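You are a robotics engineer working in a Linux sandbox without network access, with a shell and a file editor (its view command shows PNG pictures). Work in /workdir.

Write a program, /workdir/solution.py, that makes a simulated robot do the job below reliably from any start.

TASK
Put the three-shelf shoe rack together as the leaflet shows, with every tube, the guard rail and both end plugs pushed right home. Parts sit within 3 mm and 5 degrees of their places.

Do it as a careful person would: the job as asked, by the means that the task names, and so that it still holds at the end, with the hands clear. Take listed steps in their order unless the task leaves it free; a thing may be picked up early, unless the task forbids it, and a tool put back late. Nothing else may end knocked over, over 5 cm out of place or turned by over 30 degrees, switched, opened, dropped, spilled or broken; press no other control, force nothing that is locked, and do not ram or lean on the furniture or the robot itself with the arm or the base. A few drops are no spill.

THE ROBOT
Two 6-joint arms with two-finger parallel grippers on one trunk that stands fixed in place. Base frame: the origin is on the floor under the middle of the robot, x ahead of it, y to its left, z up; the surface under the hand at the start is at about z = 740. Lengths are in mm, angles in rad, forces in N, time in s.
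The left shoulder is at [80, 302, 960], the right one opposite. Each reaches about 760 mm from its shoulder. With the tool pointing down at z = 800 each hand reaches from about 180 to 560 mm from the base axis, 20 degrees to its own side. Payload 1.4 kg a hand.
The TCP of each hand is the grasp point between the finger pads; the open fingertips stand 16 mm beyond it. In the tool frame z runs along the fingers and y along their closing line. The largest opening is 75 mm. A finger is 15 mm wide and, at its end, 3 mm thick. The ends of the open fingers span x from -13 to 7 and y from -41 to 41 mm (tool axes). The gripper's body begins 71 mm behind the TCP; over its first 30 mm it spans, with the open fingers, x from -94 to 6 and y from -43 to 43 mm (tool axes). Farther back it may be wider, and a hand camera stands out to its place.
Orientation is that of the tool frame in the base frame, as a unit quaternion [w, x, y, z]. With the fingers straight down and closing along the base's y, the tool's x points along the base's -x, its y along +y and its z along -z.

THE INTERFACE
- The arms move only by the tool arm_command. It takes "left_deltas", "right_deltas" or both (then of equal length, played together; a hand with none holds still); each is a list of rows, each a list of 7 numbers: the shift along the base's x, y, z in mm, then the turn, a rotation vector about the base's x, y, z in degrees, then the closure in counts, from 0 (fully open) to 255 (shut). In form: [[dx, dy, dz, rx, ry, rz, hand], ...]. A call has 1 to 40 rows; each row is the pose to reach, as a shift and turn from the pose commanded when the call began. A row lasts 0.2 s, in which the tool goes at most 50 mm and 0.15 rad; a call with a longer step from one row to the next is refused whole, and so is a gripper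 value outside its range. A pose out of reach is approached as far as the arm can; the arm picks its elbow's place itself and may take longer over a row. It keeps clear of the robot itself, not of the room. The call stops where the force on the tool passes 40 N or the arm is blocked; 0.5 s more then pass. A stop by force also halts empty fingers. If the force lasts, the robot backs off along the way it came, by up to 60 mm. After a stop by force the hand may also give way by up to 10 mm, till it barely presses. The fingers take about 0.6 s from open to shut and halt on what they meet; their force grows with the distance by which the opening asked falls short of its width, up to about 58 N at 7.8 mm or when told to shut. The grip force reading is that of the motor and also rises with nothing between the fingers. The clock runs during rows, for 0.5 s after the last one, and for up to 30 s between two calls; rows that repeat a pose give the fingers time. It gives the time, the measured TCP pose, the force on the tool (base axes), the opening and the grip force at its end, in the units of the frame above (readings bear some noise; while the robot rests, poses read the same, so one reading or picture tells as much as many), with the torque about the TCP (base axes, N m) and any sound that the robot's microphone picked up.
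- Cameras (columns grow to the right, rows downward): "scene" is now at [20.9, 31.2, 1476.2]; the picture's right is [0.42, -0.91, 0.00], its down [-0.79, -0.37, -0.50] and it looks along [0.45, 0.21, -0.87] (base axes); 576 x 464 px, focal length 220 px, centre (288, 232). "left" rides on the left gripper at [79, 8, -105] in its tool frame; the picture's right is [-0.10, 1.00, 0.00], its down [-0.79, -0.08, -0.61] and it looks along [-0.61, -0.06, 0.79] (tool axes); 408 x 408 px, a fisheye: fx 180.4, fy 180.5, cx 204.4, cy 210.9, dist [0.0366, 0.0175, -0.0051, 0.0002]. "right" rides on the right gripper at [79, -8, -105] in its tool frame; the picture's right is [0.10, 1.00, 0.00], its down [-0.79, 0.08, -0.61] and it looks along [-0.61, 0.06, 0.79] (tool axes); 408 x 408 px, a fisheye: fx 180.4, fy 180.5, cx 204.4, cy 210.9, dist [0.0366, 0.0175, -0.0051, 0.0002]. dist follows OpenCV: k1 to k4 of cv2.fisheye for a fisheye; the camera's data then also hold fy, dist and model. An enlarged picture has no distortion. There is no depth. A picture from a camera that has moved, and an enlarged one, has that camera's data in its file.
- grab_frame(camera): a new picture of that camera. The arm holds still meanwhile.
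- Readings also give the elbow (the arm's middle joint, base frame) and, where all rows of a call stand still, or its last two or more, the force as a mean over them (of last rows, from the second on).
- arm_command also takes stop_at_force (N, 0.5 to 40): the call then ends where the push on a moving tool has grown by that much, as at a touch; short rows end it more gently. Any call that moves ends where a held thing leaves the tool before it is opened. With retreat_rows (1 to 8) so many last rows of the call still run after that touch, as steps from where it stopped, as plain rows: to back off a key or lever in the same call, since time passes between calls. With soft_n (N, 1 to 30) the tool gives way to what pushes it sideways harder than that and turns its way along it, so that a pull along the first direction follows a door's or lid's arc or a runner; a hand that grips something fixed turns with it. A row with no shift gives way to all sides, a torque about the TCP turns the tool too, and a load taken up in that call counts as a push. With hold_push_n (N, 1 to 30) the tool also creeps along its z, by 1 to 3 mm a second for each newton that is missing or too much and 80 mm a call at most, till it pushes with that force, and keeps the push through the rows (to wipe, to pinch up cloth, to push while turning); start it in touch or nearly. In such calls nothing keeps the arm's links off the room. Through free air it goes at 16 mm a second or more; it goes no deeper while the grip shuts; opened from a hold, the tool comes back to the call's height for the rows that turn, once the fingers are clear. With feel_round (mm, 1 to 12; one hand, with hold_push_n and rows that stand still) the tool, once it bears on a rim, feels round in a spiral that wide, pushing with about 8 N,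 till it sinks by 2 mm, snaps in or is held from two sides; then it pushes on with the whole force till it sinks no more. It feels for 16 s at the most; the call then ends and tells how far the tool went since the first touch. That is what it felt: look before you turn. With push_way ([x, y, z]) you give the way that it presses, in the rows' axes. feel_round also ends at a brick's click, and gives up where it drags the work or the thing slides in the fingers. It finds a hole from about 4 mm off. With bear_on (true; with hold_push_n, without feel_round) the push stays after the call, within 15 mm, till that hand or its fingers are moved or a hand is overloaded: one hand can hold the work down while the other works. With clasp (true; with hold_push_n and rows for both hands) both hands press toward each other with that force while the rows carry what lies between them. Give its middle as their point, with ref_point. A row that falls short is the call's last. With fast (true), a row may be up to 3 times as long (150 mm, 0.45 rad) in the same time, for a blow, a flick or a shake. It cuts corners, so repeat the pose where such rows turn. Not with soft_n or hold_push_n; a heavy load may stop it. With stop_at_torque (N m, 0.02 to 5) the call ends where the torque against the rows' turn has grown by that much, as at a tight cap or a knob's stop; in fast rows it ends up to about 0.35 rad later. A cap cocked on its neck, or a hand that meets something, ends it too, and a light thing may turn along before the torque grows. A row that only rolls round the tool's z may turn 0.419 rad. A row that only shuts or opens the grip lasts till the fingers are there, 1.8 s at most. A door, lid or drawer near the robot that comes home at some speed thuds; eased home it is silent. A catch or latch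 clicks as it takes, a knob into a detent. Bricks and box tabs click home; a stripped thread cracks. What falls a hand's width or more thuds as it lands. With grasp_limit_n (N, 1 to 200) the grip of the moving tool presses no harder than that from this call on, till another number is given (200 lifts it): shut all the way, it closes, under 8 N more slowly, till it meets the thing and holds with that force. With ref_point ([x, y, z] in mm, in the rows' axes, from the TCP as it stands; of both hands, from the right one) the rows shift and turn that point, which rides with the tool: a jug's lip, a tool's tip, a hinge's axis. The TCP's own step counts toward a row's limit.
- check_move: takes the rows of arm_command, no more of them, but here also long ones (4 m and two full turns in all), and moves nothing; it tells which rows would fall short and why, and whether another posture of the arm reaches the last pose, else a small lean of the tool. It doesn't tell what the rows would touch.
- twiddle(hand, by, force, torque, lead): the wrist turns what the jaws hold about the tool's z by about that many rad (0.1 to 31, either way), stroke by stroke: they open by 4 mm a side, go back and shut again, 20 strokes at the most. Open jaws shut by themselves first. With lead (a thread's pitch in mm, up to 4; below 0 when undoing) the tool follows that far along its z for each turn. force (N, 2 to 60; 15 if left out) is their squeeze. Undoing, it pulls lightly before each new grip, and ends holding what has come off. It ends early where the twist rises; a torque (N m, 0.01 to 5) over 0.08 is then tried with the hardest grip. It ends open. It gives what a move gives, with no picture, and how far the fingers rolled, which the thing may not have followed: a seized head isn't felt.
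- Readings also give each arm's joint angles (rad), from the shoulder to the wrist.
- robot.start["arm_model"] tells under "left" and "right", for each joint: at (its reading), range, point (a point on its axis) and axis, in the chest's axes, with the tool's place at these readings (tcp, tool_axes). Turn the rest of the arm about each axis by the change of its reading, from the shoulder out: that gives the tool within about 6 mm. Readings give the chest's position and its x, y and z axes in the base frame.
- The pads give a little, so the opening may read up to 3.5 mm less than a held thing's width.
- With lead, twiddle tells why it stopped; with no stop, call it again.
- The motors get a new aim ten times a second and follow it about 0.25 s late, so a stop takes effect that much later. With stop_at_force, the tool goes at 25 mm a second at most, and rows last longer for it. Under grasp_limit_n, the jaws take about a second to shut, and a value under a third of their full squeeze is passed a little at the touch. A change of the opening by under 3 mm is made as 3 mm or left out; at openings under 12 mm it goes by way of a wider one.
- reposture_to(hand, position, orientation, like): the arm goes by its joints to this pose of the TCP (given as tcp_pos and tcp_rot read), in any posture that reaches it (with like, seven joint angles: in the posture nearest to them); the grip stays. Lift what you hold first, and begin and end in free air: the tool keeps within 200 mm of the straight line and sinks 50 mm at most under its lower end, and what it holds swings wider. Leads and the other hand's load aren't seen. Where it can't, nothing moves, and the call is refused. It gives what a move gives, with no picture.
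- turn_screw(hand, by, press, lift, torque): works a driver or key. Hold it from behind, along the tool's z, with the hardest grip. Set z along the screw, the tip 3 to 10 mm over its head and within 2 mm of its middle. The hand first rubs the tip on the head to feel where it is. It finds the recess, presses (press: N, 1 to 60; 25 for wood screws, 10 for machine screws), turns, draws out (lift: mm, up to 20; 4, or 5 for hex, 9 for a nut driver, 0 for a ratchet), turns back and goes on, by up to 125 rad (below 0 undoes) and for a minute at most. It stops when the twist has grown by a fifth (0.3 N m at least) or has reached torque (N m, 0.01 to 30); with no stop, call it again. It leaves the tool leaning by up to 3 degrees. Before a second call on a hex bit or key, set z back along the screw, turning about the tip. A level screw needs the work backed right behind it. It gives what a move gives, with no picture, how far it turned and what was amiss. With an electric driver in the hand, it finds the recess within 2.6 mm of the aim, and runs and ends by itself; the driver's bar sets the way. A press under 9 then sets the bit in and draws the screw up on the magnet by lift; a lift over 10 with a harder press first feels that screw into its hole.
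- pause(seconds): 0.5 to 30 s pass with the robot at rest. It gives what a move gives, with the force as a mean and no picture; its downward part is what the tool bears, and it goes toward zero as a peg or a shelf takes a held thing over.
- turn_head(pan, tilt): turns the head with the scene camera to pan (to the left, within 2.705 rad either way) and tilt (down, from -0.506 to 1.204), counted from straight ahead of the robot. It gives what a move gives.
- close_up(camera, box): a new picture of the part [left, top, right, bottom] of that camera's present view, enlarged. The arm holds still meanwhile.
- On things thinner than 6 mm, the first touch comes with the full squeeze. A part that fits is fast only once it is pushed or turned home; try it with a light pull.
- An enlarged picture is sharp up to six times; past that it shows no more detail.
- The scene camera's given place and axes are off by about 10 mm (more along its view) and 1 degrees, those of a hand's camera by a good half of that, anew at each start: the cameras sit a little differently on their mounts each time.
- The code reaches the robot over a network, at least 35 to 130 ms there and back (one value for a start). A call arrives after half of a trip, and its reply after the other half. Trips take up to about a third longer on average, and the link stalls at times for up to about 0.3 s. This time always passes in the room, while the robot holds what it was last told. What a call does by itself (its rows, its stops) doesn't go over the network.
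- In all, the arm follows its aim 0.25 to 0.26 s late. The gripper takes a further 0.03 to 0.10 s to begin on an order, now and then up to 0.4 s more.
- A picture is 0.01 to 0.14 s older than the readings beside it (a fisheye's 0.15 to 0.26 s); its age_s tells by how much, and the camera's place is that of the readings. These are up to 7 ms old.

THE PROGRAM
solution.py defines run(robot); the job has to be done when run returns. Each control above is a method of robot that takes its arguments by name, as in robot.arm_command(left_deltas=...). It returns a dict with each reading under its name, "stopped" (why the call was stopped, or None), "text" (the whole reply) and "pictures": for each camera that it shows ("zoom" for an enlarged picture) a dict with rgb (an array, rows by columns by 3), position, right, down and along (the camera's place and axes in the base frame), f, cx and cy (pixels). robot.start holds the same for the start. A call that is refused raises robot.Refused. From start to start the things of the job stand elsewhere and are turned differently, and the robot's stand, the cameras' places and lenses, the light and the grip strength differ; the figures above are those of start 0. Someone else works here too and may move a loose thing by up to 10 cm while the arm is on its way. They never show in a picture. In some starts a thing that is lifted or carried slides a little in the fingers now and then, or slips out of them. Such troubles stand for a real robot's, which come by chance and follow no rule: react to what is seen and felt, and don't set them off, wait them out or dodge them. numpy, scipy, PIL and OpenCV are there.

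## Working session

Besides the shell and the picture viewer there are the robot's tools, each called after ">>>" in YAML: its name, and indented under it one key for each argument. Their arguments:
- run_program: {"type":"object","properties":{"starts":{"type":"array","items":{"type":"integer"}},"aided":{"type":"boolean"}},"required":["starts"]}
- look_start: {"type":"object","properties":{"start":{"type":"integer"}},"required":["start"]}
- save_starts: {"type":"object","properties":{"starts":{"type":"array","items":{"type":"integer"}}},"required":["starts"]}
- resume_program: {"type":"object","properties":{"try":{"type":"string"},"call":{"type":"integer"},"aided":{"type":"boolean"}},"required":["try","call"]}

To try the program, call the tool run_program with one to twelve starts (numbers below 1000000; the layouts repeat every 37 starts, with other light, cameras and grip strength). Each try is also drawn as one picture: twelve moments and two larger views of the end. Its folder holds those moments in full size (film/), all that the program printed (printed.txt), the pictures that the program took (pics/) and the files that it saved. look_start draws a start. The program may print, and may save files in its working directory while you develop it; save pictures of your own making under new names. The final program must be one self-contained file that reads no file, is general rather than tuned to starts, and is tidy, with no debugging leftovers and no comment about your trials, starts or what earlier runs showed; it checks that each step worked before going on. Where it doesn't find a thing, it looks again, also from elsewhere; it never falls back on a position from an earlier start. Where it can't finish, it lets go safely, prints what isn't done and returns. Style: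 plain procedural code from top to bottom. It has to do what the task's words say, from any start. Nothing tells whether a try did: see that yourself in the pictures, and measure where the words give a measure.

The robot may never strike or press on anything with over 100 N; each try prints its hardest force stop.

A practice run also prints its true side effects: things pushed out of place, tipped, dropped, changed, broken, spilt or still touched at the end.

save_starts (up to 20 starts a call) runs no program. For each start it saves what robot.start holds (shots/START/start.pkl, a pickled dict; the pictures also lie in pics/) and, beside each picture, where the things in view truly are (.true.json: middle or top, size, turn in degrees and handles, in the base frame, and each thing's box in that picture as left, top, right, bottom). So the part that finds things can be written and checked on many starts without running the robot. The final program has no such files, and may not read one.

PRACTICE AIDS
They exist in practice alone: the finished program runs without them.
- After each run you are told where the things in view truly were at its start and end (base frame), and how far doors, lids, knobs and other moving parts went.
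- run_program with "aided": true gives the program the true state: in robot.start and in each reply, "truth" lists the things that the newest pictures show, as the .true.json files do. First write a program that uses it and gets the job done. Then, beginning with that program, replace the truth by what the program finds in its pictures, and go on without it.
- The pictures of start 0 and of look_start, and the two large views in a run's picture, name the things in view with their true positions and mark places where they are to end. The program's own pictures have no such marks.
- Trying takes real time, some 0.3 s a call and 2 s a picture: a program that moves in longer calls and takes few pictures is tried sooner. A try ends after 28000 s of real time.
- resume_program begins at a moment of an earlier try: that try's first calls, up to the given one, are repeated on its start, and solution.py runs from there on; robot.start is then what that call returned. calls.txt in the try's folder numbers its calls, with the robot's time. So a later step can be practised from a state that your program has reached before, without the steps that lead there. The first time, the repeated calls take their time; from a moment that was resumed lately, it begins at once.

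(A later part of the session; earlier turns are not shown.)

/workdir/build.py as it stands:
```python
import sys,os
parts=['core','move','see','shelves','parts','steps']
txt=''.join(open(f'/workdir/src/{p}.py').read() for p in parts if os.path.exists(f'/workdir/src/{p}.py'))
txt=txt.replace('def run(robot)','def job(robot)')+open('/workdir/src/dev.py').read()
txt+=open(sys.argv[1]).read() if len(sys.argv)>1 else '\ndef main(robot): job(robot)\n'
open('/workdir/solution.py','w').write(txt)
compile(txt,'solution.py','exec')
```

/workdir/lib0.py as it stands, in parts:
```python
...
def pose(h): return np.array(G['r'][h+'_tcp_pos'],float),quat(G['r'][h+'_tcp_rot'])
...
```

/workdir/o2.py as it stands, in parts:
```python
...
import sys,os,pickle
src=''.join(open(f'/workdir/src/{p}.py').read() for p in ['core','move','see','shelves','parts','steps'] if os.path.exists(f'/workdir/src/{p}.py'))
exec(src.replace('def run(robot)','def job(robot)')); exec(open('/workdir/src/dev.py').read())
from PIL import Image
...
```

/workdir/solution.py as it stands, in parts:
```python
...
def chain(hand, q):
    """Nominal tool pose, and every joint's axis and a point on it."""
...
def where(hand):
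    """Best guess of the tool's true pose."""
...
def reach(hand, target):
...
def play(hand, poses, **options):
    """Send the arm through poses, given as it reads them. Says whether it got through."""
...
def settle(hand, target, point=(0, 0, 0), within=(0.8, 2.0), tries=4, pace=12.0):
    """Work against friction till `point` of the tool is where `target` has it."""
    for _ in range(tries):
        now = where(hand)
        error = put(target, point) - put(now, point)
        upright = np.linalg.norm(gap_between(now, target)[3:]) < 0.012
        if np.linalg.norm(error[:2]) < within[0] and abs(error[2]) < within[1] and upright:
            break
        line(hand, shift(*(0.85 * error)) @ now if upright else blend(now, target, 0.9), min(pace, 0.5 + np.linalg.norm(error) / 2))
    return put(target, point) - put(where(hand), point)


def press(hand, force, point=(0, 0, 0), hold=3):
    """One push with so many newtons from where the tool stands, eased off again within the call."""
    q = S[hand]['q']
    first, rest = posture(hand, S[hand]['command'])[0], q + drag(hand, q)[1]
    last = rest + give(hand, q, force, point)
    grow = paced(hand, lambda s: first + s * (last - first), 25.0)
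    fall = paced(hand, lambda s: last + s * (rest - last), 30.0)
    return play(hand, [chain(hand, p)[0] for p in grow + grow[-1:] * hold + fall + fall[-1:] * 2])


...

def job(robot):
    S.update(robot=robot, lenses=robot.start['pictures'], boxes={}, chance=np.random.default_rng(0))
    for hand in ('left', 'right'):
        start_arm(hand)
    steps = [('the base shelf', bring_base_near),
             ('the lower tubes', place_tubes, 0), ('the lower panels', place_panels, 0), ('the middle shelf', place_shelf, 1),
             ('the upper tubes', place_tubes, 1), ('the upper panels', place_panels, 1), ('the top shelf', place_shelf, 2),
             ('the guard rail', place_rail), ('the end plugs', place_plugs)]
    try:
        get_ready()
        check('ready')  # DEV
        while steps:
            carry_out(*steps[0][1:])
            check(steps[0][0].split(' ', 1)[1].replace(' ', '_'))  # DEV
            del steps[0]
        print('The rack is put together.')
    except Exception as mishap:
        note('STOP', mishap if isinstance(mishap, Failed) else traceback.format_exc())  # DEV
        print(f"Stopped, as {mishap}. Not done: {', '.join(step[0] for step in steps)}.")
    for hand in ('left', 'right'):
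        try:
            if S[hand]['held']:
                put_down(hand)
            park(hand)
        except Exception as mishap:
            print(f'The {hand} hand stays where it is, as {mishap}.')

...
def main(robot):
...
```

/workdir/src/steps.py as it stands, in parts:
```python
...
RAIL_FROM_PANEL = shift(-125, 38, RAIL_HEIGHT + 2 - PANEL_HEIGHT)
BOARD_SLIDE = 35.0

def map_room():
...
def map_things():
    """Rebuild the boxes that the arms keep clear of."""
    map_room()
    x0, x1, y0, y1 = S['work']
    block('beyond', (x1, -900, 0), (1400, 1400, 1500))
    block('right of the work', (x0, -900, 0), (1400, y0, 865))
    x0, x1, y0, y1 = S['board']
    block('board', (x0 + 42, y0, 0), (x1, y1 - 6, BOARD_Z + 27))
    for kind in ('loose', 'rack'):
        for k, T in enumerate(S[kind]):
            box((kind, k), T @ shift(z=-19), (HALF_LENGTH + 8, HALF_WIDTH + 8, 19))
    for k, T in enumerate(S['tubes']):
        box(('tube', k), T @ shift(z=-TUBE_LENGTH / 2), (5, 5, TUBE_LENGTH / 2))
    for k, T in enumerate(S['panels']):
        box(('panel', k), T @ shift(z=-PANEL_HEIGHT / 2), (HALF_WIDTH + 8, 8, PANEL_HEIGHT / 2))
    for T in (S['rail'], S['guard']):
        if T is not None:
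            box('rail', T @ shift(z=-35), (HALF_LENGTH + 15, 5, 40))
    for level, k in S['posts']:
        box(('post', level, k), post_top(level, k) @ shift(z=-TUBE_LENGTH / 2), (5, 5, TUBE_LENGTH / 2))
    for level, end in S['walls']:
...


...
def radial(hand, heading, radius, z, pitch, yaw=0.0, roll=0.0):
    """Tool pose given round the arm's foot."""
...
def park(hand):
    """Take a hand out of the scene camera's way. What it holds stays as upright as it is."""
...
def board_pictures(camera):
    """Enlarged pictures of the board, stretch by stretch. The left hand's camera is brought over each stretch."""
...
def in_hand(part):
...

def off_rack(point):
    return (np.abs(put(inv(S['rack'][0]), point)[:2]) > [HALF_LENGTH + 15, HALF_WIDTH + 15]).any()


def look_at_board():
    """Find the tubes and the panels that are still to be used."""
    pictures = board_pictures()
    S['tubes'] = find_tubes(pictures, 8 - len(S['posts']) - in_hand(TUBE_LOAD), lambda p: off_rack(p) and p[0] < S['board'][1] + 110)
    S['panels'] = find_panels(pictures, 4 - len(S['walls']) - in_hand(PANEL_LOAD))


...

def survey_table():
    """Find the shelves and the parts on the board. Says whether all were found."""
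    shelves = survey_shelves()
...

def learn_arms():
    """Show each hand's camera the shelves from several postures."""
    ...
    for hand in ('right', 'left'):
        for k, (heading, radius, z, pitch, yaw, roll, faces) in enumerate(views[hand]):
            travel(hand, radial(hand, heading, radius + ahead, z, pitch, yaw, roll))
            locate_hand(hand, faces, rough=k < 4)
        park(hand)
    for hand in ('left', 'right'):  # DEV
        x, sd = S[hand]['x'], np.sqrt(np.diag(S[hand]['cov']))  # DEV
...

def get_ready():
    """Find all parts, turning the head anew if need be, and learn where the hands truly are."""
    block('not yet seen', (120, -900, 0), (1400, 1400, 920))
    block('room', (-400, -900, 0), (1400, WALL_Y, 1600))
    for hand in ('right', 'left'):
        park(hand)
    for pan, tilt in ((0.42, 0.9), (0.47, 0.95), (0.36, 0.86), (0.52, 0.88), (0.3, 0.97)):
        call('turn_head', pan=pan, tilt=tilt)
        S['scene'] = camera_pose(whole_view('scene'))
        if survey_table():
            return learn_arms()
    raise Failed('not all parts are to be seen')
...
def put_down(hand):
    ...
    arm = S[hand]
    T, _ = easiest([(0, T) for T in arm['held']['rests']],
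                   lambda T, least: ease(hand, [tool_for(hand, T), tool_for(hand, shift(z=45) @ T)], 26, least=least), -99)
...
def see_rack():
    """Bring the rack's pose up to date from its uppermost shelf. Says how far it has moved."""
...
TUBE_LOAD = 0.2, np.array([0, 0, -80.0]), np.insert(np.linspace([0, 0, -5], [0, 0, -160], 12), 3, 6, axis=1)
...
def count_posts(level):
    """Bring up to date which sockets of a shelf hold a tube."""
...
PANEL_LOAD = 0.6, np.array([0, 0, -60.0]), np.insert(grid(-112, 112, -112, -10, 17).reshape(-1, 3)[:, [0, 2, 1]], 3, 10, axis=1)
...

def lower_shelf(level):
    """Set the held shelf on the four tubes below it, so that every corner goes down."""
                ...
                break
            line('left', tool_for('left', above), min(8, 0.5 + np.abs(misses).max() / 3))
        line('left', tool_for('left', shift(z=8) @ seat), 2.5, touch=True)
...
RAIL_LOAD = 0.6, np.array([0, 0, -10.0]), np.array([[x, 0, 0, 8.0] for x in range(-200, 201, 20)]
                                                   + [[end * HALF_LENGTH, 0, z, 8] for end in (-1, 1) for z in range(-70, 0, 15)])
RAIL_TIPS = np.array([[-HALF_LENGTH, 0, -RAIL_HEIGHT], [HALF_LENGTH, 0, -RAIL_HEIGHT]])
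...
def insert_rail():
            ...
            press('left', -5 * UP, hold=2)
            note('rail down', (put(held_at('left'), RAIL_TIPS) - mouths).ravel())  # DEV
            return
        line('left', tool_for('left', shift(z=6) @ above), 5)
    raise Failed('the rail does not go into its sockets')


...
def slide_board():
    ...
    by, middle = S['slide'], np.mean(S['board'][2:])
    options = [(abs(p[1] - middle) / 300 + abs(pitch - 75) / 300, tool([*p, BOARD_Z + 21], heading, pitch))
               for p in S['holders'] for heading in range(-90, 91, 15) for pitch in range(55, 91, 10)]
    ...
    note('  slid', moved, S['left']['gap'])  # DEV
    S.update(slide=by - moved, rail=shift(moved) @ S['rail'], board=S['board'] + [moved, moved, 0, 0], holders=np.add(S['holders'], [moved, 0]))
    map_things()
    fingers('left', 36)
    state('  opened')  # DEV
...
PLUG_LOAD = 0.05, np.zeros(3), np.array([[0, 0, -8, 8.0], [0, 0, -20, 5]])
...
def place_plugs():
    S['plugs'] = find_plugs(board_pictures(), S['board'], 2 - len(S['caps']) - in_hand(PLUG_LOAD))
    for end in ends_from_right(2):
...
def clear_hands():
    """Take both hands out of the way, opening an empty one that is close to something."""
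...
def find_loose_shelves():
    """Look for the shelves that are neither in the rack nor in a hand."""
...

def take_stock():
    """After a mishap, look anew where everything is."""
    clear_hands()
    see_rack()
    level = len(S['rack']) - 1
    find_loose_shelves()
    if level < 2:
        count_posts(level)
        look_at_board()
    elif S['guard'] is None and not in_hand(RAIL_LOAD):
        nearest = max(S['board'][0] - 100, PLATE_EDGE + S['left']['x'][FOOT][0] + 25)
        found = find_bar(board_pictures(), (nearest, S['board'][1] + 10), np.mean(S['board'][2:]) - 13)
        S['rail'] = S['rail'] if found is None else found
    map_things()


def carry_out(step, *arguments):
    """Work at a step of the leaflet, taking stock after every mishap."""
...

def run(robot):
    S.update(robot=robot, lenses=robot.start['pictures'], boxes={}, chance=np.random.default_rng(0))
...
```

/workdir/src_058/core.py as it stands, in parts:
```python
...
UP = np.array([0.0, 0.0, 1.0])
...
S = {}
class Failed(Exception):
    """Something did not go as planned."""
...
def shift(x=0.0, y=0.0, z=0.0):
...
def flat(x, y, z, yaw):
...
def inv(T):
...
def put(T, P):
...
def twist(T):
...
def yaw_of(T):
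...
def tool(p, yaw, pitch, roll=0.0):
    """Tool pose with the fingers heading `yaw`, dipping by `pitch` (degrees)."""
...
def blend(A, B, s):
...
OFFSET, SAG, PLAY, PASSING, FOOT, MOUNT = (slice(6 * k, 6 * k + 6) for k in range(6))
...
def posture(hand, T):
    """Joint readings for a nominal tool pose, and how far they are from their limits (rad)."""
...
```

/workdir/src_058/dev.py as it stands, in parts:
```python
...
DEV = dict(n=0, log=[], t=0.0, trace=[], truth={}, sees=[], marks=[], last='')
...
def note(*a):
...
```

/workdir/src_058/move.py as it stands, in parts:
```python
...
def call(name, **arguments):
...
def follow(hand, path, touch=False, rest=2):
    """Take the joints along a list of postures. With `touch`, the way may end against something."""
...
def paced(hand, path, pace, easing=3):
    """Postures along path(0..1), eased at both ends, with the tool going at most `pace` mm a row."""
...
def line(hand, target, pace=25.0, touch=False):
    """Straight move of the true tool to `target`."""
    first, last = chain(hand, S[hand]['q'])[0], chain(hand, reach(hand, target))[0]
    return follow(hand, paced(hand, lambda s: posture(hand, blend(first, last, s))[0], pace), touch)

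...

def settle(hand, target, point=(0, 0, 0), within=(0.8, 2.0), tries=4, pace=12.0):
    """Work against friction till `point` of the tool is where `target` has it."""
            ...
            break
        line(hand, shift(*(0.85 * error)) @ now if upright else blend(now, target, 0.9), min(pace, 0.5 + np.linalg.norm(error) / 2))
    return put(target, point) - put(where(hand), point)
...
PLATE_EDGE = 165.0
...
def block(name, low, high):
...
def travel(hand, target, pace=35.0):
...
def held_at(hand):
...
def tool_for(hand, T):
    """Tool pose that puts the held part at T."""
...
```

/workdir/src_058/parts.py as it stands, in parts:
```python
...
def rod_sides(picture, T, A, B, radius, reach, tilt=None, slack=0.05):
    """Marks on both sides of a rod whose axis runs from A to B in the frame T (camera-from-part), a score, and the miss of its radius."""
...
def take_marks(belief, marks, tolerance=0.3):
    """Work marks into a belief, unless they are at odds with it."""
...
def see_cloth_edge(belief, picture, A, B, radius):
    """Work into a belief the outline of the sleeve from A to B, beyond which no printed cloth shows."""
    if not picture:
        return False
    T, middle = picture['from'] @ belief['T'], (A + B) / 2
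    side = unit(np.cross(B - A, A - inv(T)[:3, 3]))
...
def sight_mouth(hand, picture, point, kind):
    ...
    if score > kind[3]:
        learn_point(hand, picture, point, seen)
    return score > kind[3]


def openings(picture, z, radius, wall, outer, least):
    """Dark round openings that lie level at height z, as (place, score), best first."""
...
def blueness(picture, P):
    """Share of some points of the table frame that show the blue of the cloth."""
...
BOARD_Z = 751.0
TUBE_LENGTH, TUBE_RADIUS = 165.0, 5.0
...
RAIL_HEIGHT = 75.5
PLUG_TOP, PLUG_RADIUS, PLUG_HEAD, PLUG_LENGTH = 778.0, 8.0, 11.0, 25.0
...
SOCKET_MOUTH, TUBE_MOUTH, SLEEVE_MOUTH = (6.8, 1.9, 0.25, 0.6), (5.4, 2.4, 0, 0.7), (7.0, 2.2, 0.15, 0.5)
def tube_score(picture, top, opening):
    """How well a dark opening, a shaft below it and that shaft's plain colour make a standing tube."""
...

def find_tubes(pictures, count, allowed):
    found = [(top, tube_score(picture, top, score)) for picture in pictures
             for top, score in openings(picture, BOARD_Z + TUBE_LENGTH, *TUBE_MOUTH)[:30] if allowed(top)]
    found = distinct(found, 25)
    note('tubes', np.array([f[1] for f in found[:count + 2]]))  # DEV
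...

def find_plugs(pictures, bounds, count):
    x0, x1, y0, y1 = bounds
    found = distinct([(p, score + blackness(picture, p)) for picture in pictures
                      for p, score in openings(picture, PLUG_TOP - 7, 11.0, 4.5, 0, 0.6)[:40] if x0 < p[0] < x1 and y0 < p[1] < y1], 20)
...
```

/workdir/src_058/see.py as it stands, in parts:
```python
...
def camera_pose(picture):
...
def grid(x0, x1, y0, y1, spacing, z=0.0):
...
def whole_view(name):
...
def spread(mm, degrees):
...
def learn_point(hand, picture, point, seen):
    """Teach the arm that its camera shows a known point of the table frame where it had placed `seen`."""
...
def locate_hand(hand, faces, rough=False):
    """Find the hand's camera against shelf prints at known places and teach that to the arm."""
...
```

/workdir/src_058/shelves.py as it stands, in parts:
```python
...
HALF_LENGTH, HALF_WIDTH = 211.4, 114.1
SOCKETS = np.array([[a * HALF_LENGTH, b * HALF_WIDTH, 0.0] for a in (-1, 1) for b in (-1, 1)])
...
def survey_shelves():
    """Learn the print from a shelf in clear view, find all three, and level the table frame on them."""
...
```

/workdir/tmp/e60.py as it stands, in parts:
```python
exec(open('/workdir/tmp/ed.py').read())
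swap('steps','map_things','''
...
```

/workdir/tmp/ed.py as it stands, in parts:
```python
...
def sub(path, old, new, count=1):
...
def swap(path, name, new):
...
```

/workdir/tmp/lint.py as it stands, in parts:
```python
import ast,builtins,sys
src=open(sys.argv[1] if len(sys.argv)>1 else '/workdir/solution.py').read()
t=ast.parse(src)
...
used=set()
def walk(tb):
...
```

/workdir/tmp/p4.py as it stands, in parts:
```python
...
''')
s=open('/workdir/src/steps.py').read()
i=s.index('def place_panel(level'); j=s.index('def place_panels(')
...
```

View /workdir/tmp/a.png

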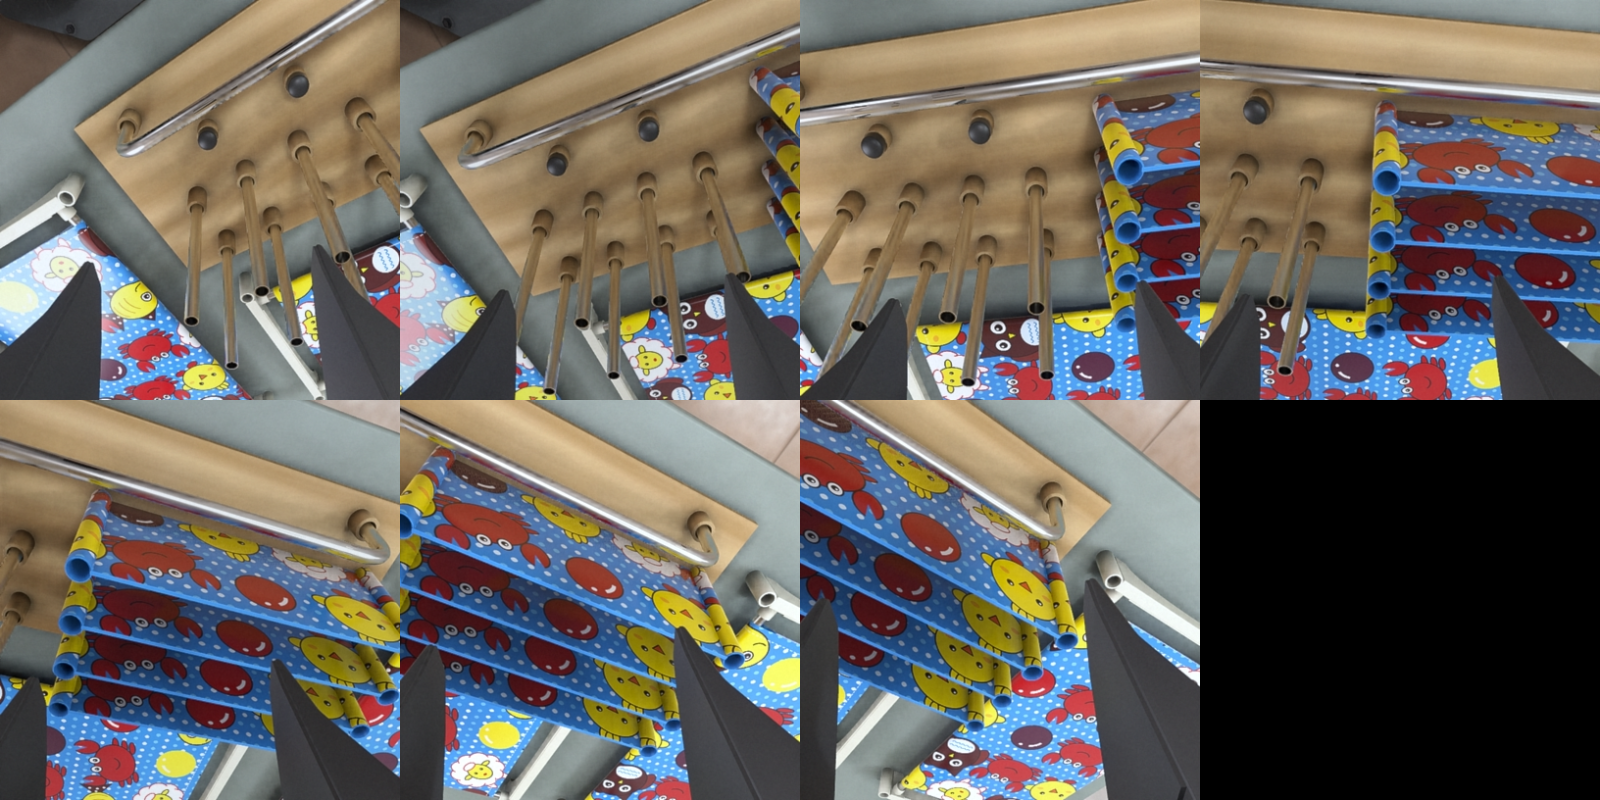

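```bash
cd /workdir && cat > tmp/e61.py <<'EOF'
exec(open('/workdir/tmp/ed.py').read())
swap('steps','look_at_board','''
def search_board(find, count):
    """Look for so many parts of a kind on the board, with the left hand's camera too if the scene camera shows too few."""
    pictures = board_pictures('scene') if count else []
    found = find(pictures, count)
    if len(found) < count and not S['left']['held']:
        found = find(pictures + board_pictures('left'), count)
    return found


def look_at_board():
    """Find the tubes and the panels that are still to be used."""
    S['tubes'] = search_board(find_tubes, 8 - len(S['posts']) - in_hand(TUBE_LOAD))
    S['panels'] = search_board(find_panels, 4 - len(S['walls']) - in_hand(PANEL_LOAD))


def follow_board(tubes, panels):
    """Move what is known of the board as far as its parts have moved since they stood at these poses."""
    if panels and (len(tubes), len(panels)) == (len(S['tubes']), len(S['panels'])):
        before, now = [flat(*np.mean([T[:3, 3] for T in a + b], 0), np.mean([yaw_of(T) for T in b]))
                       for a, b in ((tubes, panels), (S['tubes'], S['panels']))]
        move_board(now @ inv(before))


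def move_board(move):
    middle = np.array([S['board'][:2].mean(), S['board'][2:].mean(), 0])
    S['board'] = S['board'] + (put(move, middle) - middle)[[0, 0, 1, 1]]
    S.update(rail=move @ S['rail'], holders=put(move, S['holders']))
    map_things()
''')
swap('steps','survey_table','''
def find_shelves():
    """Turn the head till all three shelves are found, and mark out the table by them."""
    for pan, tilt in ((0.42, 0.9), (0.47, 0.95), (0.36, 0.86), (0.52, 0.88), (0.3, 0.97)):
        call('turn_head', pan=pan, tilt=tilt)
        S['scene'] = camera_pose(whole_view('scene'))
        shelves = survey_shelves()
        if shelves:
            break
    else:
        raise Failed('not all three shelves are to be seen')
    right, middle, left = (put(T, SOCKETS) for T in shelves)
    S.update(rack=[shelves[1]], loose=[shelves[2], shelves[0]], spare=shelves[2], posts=[], walls=[], caps=[], guard=None, missed=[])
    S['work'] = right[:, 0].min() - 60, np.r_[right, middle, left][:, 0].max() + 90, right[:, 1].min() - 45
    S['board'] = np.array([middle[:, 0].min() - 250, middle[:, 0].min() - 25, right[:, 1].max() + 80, left[:, 1].min() - 20])


def find_board():
    """Find the parts that stand on the board between the shelves, and the board's extent by them."""
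    look_at_board()
    if len(S['tubes']) < 8 or len(S['panels']) < 4:
        raise Failed('not all tubes and panels are to be seen')
    points = np.vstack([T[:3, 3] for T in S['tubes']] + [put(T, [side * HALF_WIDTH, 0, 0]) for T in S['panels'] for side in (-1, 1)])
    low, high = points.min(0), points.max(0)
    S['rail'] = min(S['panels'], key=lambda T: T[0, 3]) @ RAIL_FROM_PANEL
    S['holders'] = [put(T, (HOLDER_GRIP - TUBE_LENGTH) * UP) for T in S['tubes']]
    S['board'] = np.array([S['rail'][0, 3] - 15, high[0] + 10, low[1] - 25, high[1] + 15])
    S['slide'] = BOARD_SLIDE * (S['rail'][0, 3] < PLATE_EDGE + 45)
    map_things()
''')
sub('steps',"BOARD_SLIDE = 35.0","BOARD_SLIDE, HOLDER_GRIP = 35.0, 21.0")
sub('steps',"    x0, x1, y0, y1 = S['work']\n","    x0, x1, y0 = S['work']\n")
swap('steps','get_ready','''
def get_ready():
    """Find all parts, and learn where the hands truly are."""
    map_room()
    block('not yet seen', (120, -900, 0), (1400, 1400, 920))
    for hand in ('right', 'left'):
        park(hand)
    find_shelves()
    learn_arms()
    find_board()
''')
sub('parts',"""def find_tubes(pictures, count, allowed):
    found = [(top, tube_score(picture, top, score)) for picture in pictures
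             for top, score in openings(picture, BOARD_Z + TUBE_LENGTH, *TUBE_MOUTH)[:30] if allowed(top)]
""","""def off_rack(point):
    return (np.abs(put(inv(S['rack'][0]), point)[:2]) > [HALF_LENGTH + 15, HALF_WIDTH + 15]).any()


def find_tubes(pictures, count):
    found = [(top, tube_score(picture, top, score)) for picture in pictures
             for top, score in openings(picture, BOARD_Z + TUBE_LENGTH, *TUBE_MOUTH)[:30] if off_rack(top) and top[0] < S['board'][1] + 110]
""")
swap('steps','off_rack','')
sub('parts',"""def find_plugs(pictures, bounds, count):
    x0, x1, y0, y1 = bounds
""","""def find_plugs(pictures, count):
    x0, x1, y0, y1 = S['board']
""")
sub('steps',"    S['plugs'] = find_plugs(board_pictures(), S['board'], 2 - len(S['caps']) - in_hand(PLUG_LOAD))","    S['plugs'] = search_board(find_plugs, 2 - len(S['caps']) - in_hand(PLUG_LOAD))")
swap('parts','find_bar','''
def find_rails(pictures, count):
    """Rough pose of the rail on the board, from its bar; its place along itself is not found here."""
    x0, x1, y0, y1 = S['board']
    found = []
    for picture in pictures:
        for x in np.arange(max(x0 - 100, PLATE_EDGE + S['left']['x'][FOOT][0] + 25), x1 + 10, 20):
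            T = flat(x, (y0 + y1) / 2 - 13, BOARD_Z + RAIL_HEIGHT + 2, np.pi / 2)
            marks, score, miss = rod_sides(picture, picture['from'] @ T, [-150, 0, 0], [150, 0, 0], TUBE_RADIUS, 12, 12)
            belief = dict(T=T, cov=spread([0.01, 20, 0.01], [0.01, 0.01, 5]))
            if marks and marks[1][1][0] - marks[0][1][0] > 150 and take_marks(belief, marks, max(0.5, miss)):
                T = belief['T']
                found.append((score * (1 - blueness(picture, put(T, grid(-100, 100, -3, 3, 3)))) ** 2, T))
    found.sort(key=lambda f: -f[0])
    note('bar', [(f[0], twist(f[1])) for f in found[:1]])  # DEV
    return [T for score, T in found[:count] if score > 1.0]
''')
swap('steps','take_stock','''
def take_stock():
    """After a mishap, look anew where everything is."""
    clear_hands()
    see_rack()
    level = len(S['rack']) - 1
    find_loose_shelves()
    if level < 2:
        count_posts(level)
        tubes, panels = S['tubes'], S['panels']
        look_at_board()
        follow_board(tubes, panels)
    elif S['guard'] is None and not in_hand(RAIL_LOAD):
        for T in search_board(find_rails, 1):
            S['rail'] = T
    map_things()
''')
sub('steps',"tool([*p, BOARD_Z + 21], heading, pitch)","tool(p, heading, pitch)")
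sub('steps',"""    S.update(slide=by - moved, rail=shift(moved) @ S['rail'], board=S['board'] + [moved, moved, 0, 0], holders=np.add(S['holders'], [moved, 0]))
    map_things()
""","""    S['slide'] -= moved
    move_board(shift(moved))
""")
# closing in
sub('steps','''def lower_shelf(level):''','''def close_in(target, misses):
    """Bring the held part toward a pose. Small misses are made up only in part, as the joints overshoot them."""
    size = np.abs(misses).max()
    line('left', tool_for('left', blend(held_at('left'), target, 0.7 if size < 6 else 1)), min(8, 0.5 + size / 3))


def lower_shelf(level):''')
sub('steps',"line('left', tool_for('left', above), min(8, 0.5 + np.abs(misses).max() / 3))","close_in(above, misses)",2)
sub('steps',"""            note('rail down', (put(held_at('left'), RAIL_TIPS) - mouths).ravel())  # DEV
            return
        line('left', tool_for('left', shift(z=6) @ above), 5)
""","""            note('rail down', (put(held_at('left'), RAIL_TIPS) - mouths).ravel())  # DEV
            if (mouths - put(held_at('left'), RAIL_TIPS))[:, 2].min() > 10:
                return
        line('left', tool_for('left', shift(z=6) @ above), 5)
""")
EOF
python3 tmp/e61.py && python3 build.py && python3 tmp/lint.py | grep -v "unused local"; grep -n "worth\|  e = " src/steps.py | grep -v "# DEV"
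```

```text
unused globals ['_copy', 'go_on', 'knobs', 'run', 'tr', 'trt']
259:    """Pose of a part at which the right hand can offer it and the left one take it, coming from `approach`, and its worth."""
263:        worth = ease('right', [T @ giving, T @ giving @ shift(z=-40)], opening, held, ['other arm'], least, NOTHING)
264:        if worth > least:
266:            worth = min(worth, ease('left', [T @ taking, T @ approach], opening, least=least, other=other))
267:        return worth
299:        e = settle('left', T @ taking, within=(1.0, 1.2), tries=2)
365:    best, worth = easiest([(cost + abs(along) / 500, (bar_grip(end, np.sign(T[0, 1]), along, pitch), way)) for cost, way in ways
416:    """Best tool pose that seats a tube in socket k, with the tool at `hold` in the tube's frame, and its worth."""
449:    best, worth = easiest([(abs(pitch - 50) / 300 + (depth - 32) / 300 + short / 28, (depth, pitch, short)) for depth in (32, 45, 53, 60, 70)
512:        e = settle('left', shift(z=6) @ at_mouth, tip)
630:    best, worth = easiest([(cost + abs(wanted - T[0, 3]) / 80, (n, G)) for n, T in enumerate(S['panels']) for cost, G in grips], rate, -0.5)
706:    shown, worth = easiest([(abs(angle) / 300 + abs(y) / 1000 + x / 1000, shift(-x, y) @ about(put(hover, NEAR_SLEEVE), np.radians(angle) * UP) @ hover)
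709:    if not len(far_sleeve_in_sight()) and far_sleeve_shows(hover, reach('left', tool_for('left', hover))) < 0.7 and worth > 0:
748:        e = settle('left', tool_for('left', shift(z=4) @ tilted), tip, within=(0.6, 2))
882:    G, worth = easiest(options, lambda G, least: ease('right', [shift(z=35) @ G, G, shift(by + 12) @ G], 0, skip=[('loose', 0)], least=least), -0.5)
956:    G, worth = easiest(grips, rate_direct, -0.3)
1080:    G, worth = easiest(options, lambda G, least: ease('left', [G, shift(z=40) @ G, shift(by, 0, 40) @ G], 36, skip=['board'], least=least), -0.5)
1134:    taking, worth = easiest(grips, lambda G, least: ease('left', [hover @ G, seat @ G], 26, least=least), -99)
1189:    """Best tool pose that seats a plug, held at this pitch, in the socket at `mouth`, and its worth."""
1205:    pitch, worth = easiest([(abs(pitch - 48) / 300, pitch) for pitch in range(33, 76, 3)], rate, -0.3)
1252:        e = settle('left', shift(z=5) @ at_mouth, tip)
```

```bash
cd /workdir && cat > tmp/e62.py <<'EOF'
import re
exec(open('/workdir/tmp/ed.py').read())
L=open('/workdir/src/steps.py').read().split('\n')
for n in (365,449,630,882,956,1080,1134,1205):
    assert ', worth = easiest' in L[n-1]
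    L[n-1]=L[n-1].replace(', worth = easiest',', _ = easiest')
    k=n
    while not ('# DEV' in L[k] and 'worth' in L[k]): k+=1
    assert k-n<8
    L[k]=L[k].replace('worth','_')
for n in (299,512,748,1252):
    assert 'e = settle' in L[n-1]
    L[n-1]=L[n-1].replace('e = settle','settle')
    k=n
    while not ('# DEV' in L[k] and re.search(r', e[,)]',L[k])): k+=1
    assert k-n<8
    L[k]=re.sub(r', e([,)])',r", DEV['e']\1",L[k])
open('/workdir/src/steps.py','w').write('\n'.join(L))
sub('move',"    return put(target, point) - put(where(hand), point)\n","    DEV['e'] = put(target, point) - put(where(hand), point)  # DEV\n")
sub('move',"    return play(hand, [chain(hand, p)[0] for p in grow","    play(hand, [chain(hand, p)[0] for p in grow")
EOF
python3 tmp/e62.py && cat > build.py <<'EOF'
import sys,os
parts=['core','move','see','shelves','parts','steps']
txt=''.join(open(f'/workdir/src/{p}.py').read() for p in parts)
if sys.argv[1:]==['final']:
    txt=open('/workdir/src/head.py').read()+''.join(l for l in txt.splitlines(True) if not l.rstrip().endswith('# DEV'))
else:
    txt=txt.replace('def run(robot)','def job(robot)')+open('/workdir/src/dev.py').read()
    txt+=open(sys.argv[1]).read() if len(sys.argv)>1 else '\ndef main(robot): job(robot)\n'
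open('/workdir/solution.py','w').write(txt)
compile(txt,'solution.py','exec')
EOF
cat > src/head.py <<'EOF'
"""Put a three-shelf shoe rack together in the order of its leaflet.

The scene camera finds the parts, and each arm learns from its own camera where
its hand truly is. The left hand builds the rack on the middle shelf; the right
one passes it what lies beyond its reach. Every part is measured in the fingers
before it is fitted, and looked at again once the hand is clear.
"""
EOF
python3 build.py final && cat > tmp/lint2.py <<'EOF'
import ast,sys
t=ast.parse(open('/workdir/solution.py').read())
for f in t.body:
    if isinstance(f,ast.FunctionDef):
        st={n.id for n in ast.walk(f) if isinstance(n,ast.Name) and isinstance(n.ctx,ast.Store)}|{a.arg for n in ast.walk(f) if isinstance(n,ast.arguments) for a in n.args}
        ld={n.id for n in ast.walk(f) if isinstance(n,ast.Name) and isinstance(n.ctx,ast.Load)}
        u=st-ld-{'_'}
        if u: print(f.name,u)
# functions whose return value is never used
rets={f.name for f in t.body if isinstance(f,ast.FunctionDef) and any(isinstance(n,ast.Return) and n.value is not None for n in ast.walk(f))}
bare={id(n.value) for n in ast.walk(t) if isinstance(n,ast.Expr)}
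used={n.func.id for n in ast.walk(t) if isinstance(n,ast.Call) and isinstance(n.func,ast.Name) and id(n) not in bare}
print('returns unused',sorted(rets-used))
# default parameters never given
for f in t.body:
    if isinstance(f,ast.FunctionDef) and f.args.defaults:
        names=[a.arg for a in f.args.args]; given=set()
        for n in ast.walk(t):
            if isinstance(n,ast.Call) and isinstance(n.func,ast.Name) and n.func.id==f.name:
                given|=set(names if any(isinstance(a,ast.Starred) for a in n.args) else names[:len(n.args)])|{k.arg for k in n.keywords}
        m=[a for a in names[-len(f.args.defaults):] if a not in given]
        if m: print('never given',f.name,m)
EOF
python3 tmp/lint2.py; python3 tmp/lint.py | grep -v "unused local"; wc solution.py; awk 'length>150' solution.py | wc -l; awk 'length>130' solution.py | wc -l; awk 'length>120' solution.py | wc -l; which black autopep8 yapf ruff
```

```text
returns unused ['bring_panel_to', 'carry_out', 'draw_rail_out', 'find_panels', 'find_plugs', 'find_rails', 'find_tubes', 'grip', 'hand_over', 'line', 'locate_hand', 'place_plug', 'see_far_sleeve', 'see_plug_tip', 'sight_mouth', 'take_shelf']
never given settle ['pace']
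never given route ['room']
never given search_print ['reach']
never given rod_sides ['slack']
unused globals ['run']
  2660  16069 121574 solution.py
10
48
90which: no black in (/usr/local/sbin:/usr/local/bin:/usr/sbin:/usr/bin:/sbin:/bin)
which: no autopep8 in (/usr/local/sbin:/usr/local/bin:/usr/sbin:/usr/bin:/sbin:/bin)
which: no yapf in (/usr/local/sbin:/usr/local/bin:/usr/sbin:/usr/bin:/sbin:/bin)
which: no ruff in (/usr/local/sbin:/usr/local/bin:/usr/sbin:/usr/bin:/sbin:/bin)
```

```bash
cd /workdir && for d in runs/04[489]_* runs/05[48]_*; do echo -n "$(basename $d | cut -c10-): "; grep " locate " $d/trace.txt | awk '{printf "%s%s ", substr($4,1,1), $6}'; echo; done | tail -24; python3 build.py final; awk 'length>125 {print FNR": "$0}' solution.py | cut -c1-60 | wc -l
```

```text
28: r239 r141 r208 r196 r197 l223 l121 l115 l77 l165 l98 l187 l187 
25: r206 r179 r204 r199 r190 l193 l114 l125 l84 l155 l102 l184 l190 
27: r203 r61 r196 r188 r209 l201 l124 l123 l102 l161 l106 l182 l201 
29: r237 r67 r211 r188 r206 l215 l115 l118 l87 l168 l98 l207 l128 
30: r181 r70 r239 r197 r202 l215 l124 l118 l79 l165 l99 l200 l183 
31: r226 r149 r209 r200 r208 l242 l121 l130 l74 l155 l91 l188 l191 
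32: r218 r155 r233 r202 r210 l232 l116 l119 l76 l167 l89 l204 l118 
33: r228 r64 r225 r205 r207 l225 l124 l122 l82 l165 l94 l195 l133 
34: r231 r62 r220 r183 r205 l202 l121 l122 l79 l177 l91 l203 l129 
35: r264 r132 r200 r185 r197 l241 l125 l127 l0 l154 l92 l218 l138 
36: r208 r71 r224 r200 r207 l178 l125 l121 l77 l154 l100 l192 l189 
23: 
32: r217 r148 r225 r196 r203 l225 l114 l119 l78 l164 l90 l202 l118 
35: r259 r69 r207 r180 r195 l238 l111 l127 l0 l161 l92 l219 l136 
8: r256 r146 r202 r183 r185 l224 l118 l125 l0 l167 l86 l218 l141 
101: r214 r68 r210 r193 r205 l183 l117 l169 l76 l157 l95 l191 l161 
118: r177 r61 r202 r194 r207 l207 l113 l122 l80 l155 l96 l185 l192 
45: r232 r117 r200 r193 r198 l225 l112 l123 l0 l166 l84 l205 l135 
60: r266 r173 r216 r213 r199 l223 l124 l129 l0 l184 l70 l217 l123 
68: r238 r70 r213 r171 r205 l257 l108 l121 l0 l163 l101 l210 l137 
72: r248 r163 r208 r191 r183 l225 l117 l127 l0 l156 l93 l208 l126 
74: r226 r71 r213 r201 r202 l182 l128 l126 l81 l165 l107 l203 l207 
77: r207 r62 r211 r188 r193 l230 l119 l121 l83 l160 l100 l195 l185 
78: r214 r168 r214 r192 r212 l189 l118 l121 l72 l145 l90 l184 l133 
67
```

```bash
cd /workdir && cat > tmp/e63.py <<'EOF'
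exec(open('/workdir/tmp/ed.py').read())
sub('steps',"""        for k, (heading, radius, z, pitch, yaw, roll, faces) in enumerate(views[hand]):
            travel(hand, radial(hand, heading, radius + ahead, z, pitch, yaw, roll))
            locate_hand(hand, faces, rough=k < 4)
        park(hand)
""","""        located = 0
        for heading, radius, z, pitch, yaw, roll, faces in views[hand]:
            travel(hand, radial(hand, heading, radius + ahead, z, pitch, yaw, roll))
            located += locate_hand(hand, faces, rough=located < 4)
        park(hand)
        if located < 3:
            raise Failed(f"the {hand} hand's camera does not find the shelves")
""")
sub('move',"def settle(hand, target, point=(0, 0, 0), within=(0.8, 2.0), tries=4, pace=12.0):","def settle(hand, target, point=(0, 0, 0), within=(0.8, 2.0), tries=4):")
sub('move',"min(pace, 0.5 + np.linalg.norm(error) / 2))","min(12, 0.5 + np.linalg.norm(error) / 2))")
sub('move',"    return follow(hand, paced(hand, lambda s: posture(hand, blend(first, last, s))[0], pace), touch)","    follow(hand, paced(hand, lambda s: posture(hand, blend(first, last, s))[0], pace), touch)")
sub('parts',"        learn_point(hand, picture, point, seen)\n    return score > kind[3]\n","        learn_point(hand, picture, point, seen)\n")
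sub('parts',"""    if not picture:
        return False
    T, centre = picture['from'] @ belief['T'], (4 - PLUG_LENGTH) * UP""","""    if not picture:
        return False
    T, centre = picture['from'] @ belief['T'], (4 - PLUG_LENGTH) * UP""")
EOF
python3 tmp/e63.py && python3 build.py && python3 tmp/lint.py | grep -v "unused local"
```

```text
unused globals ['_copy', 'go_on', 'knobs', 'run', 'tr', 'trt']
```

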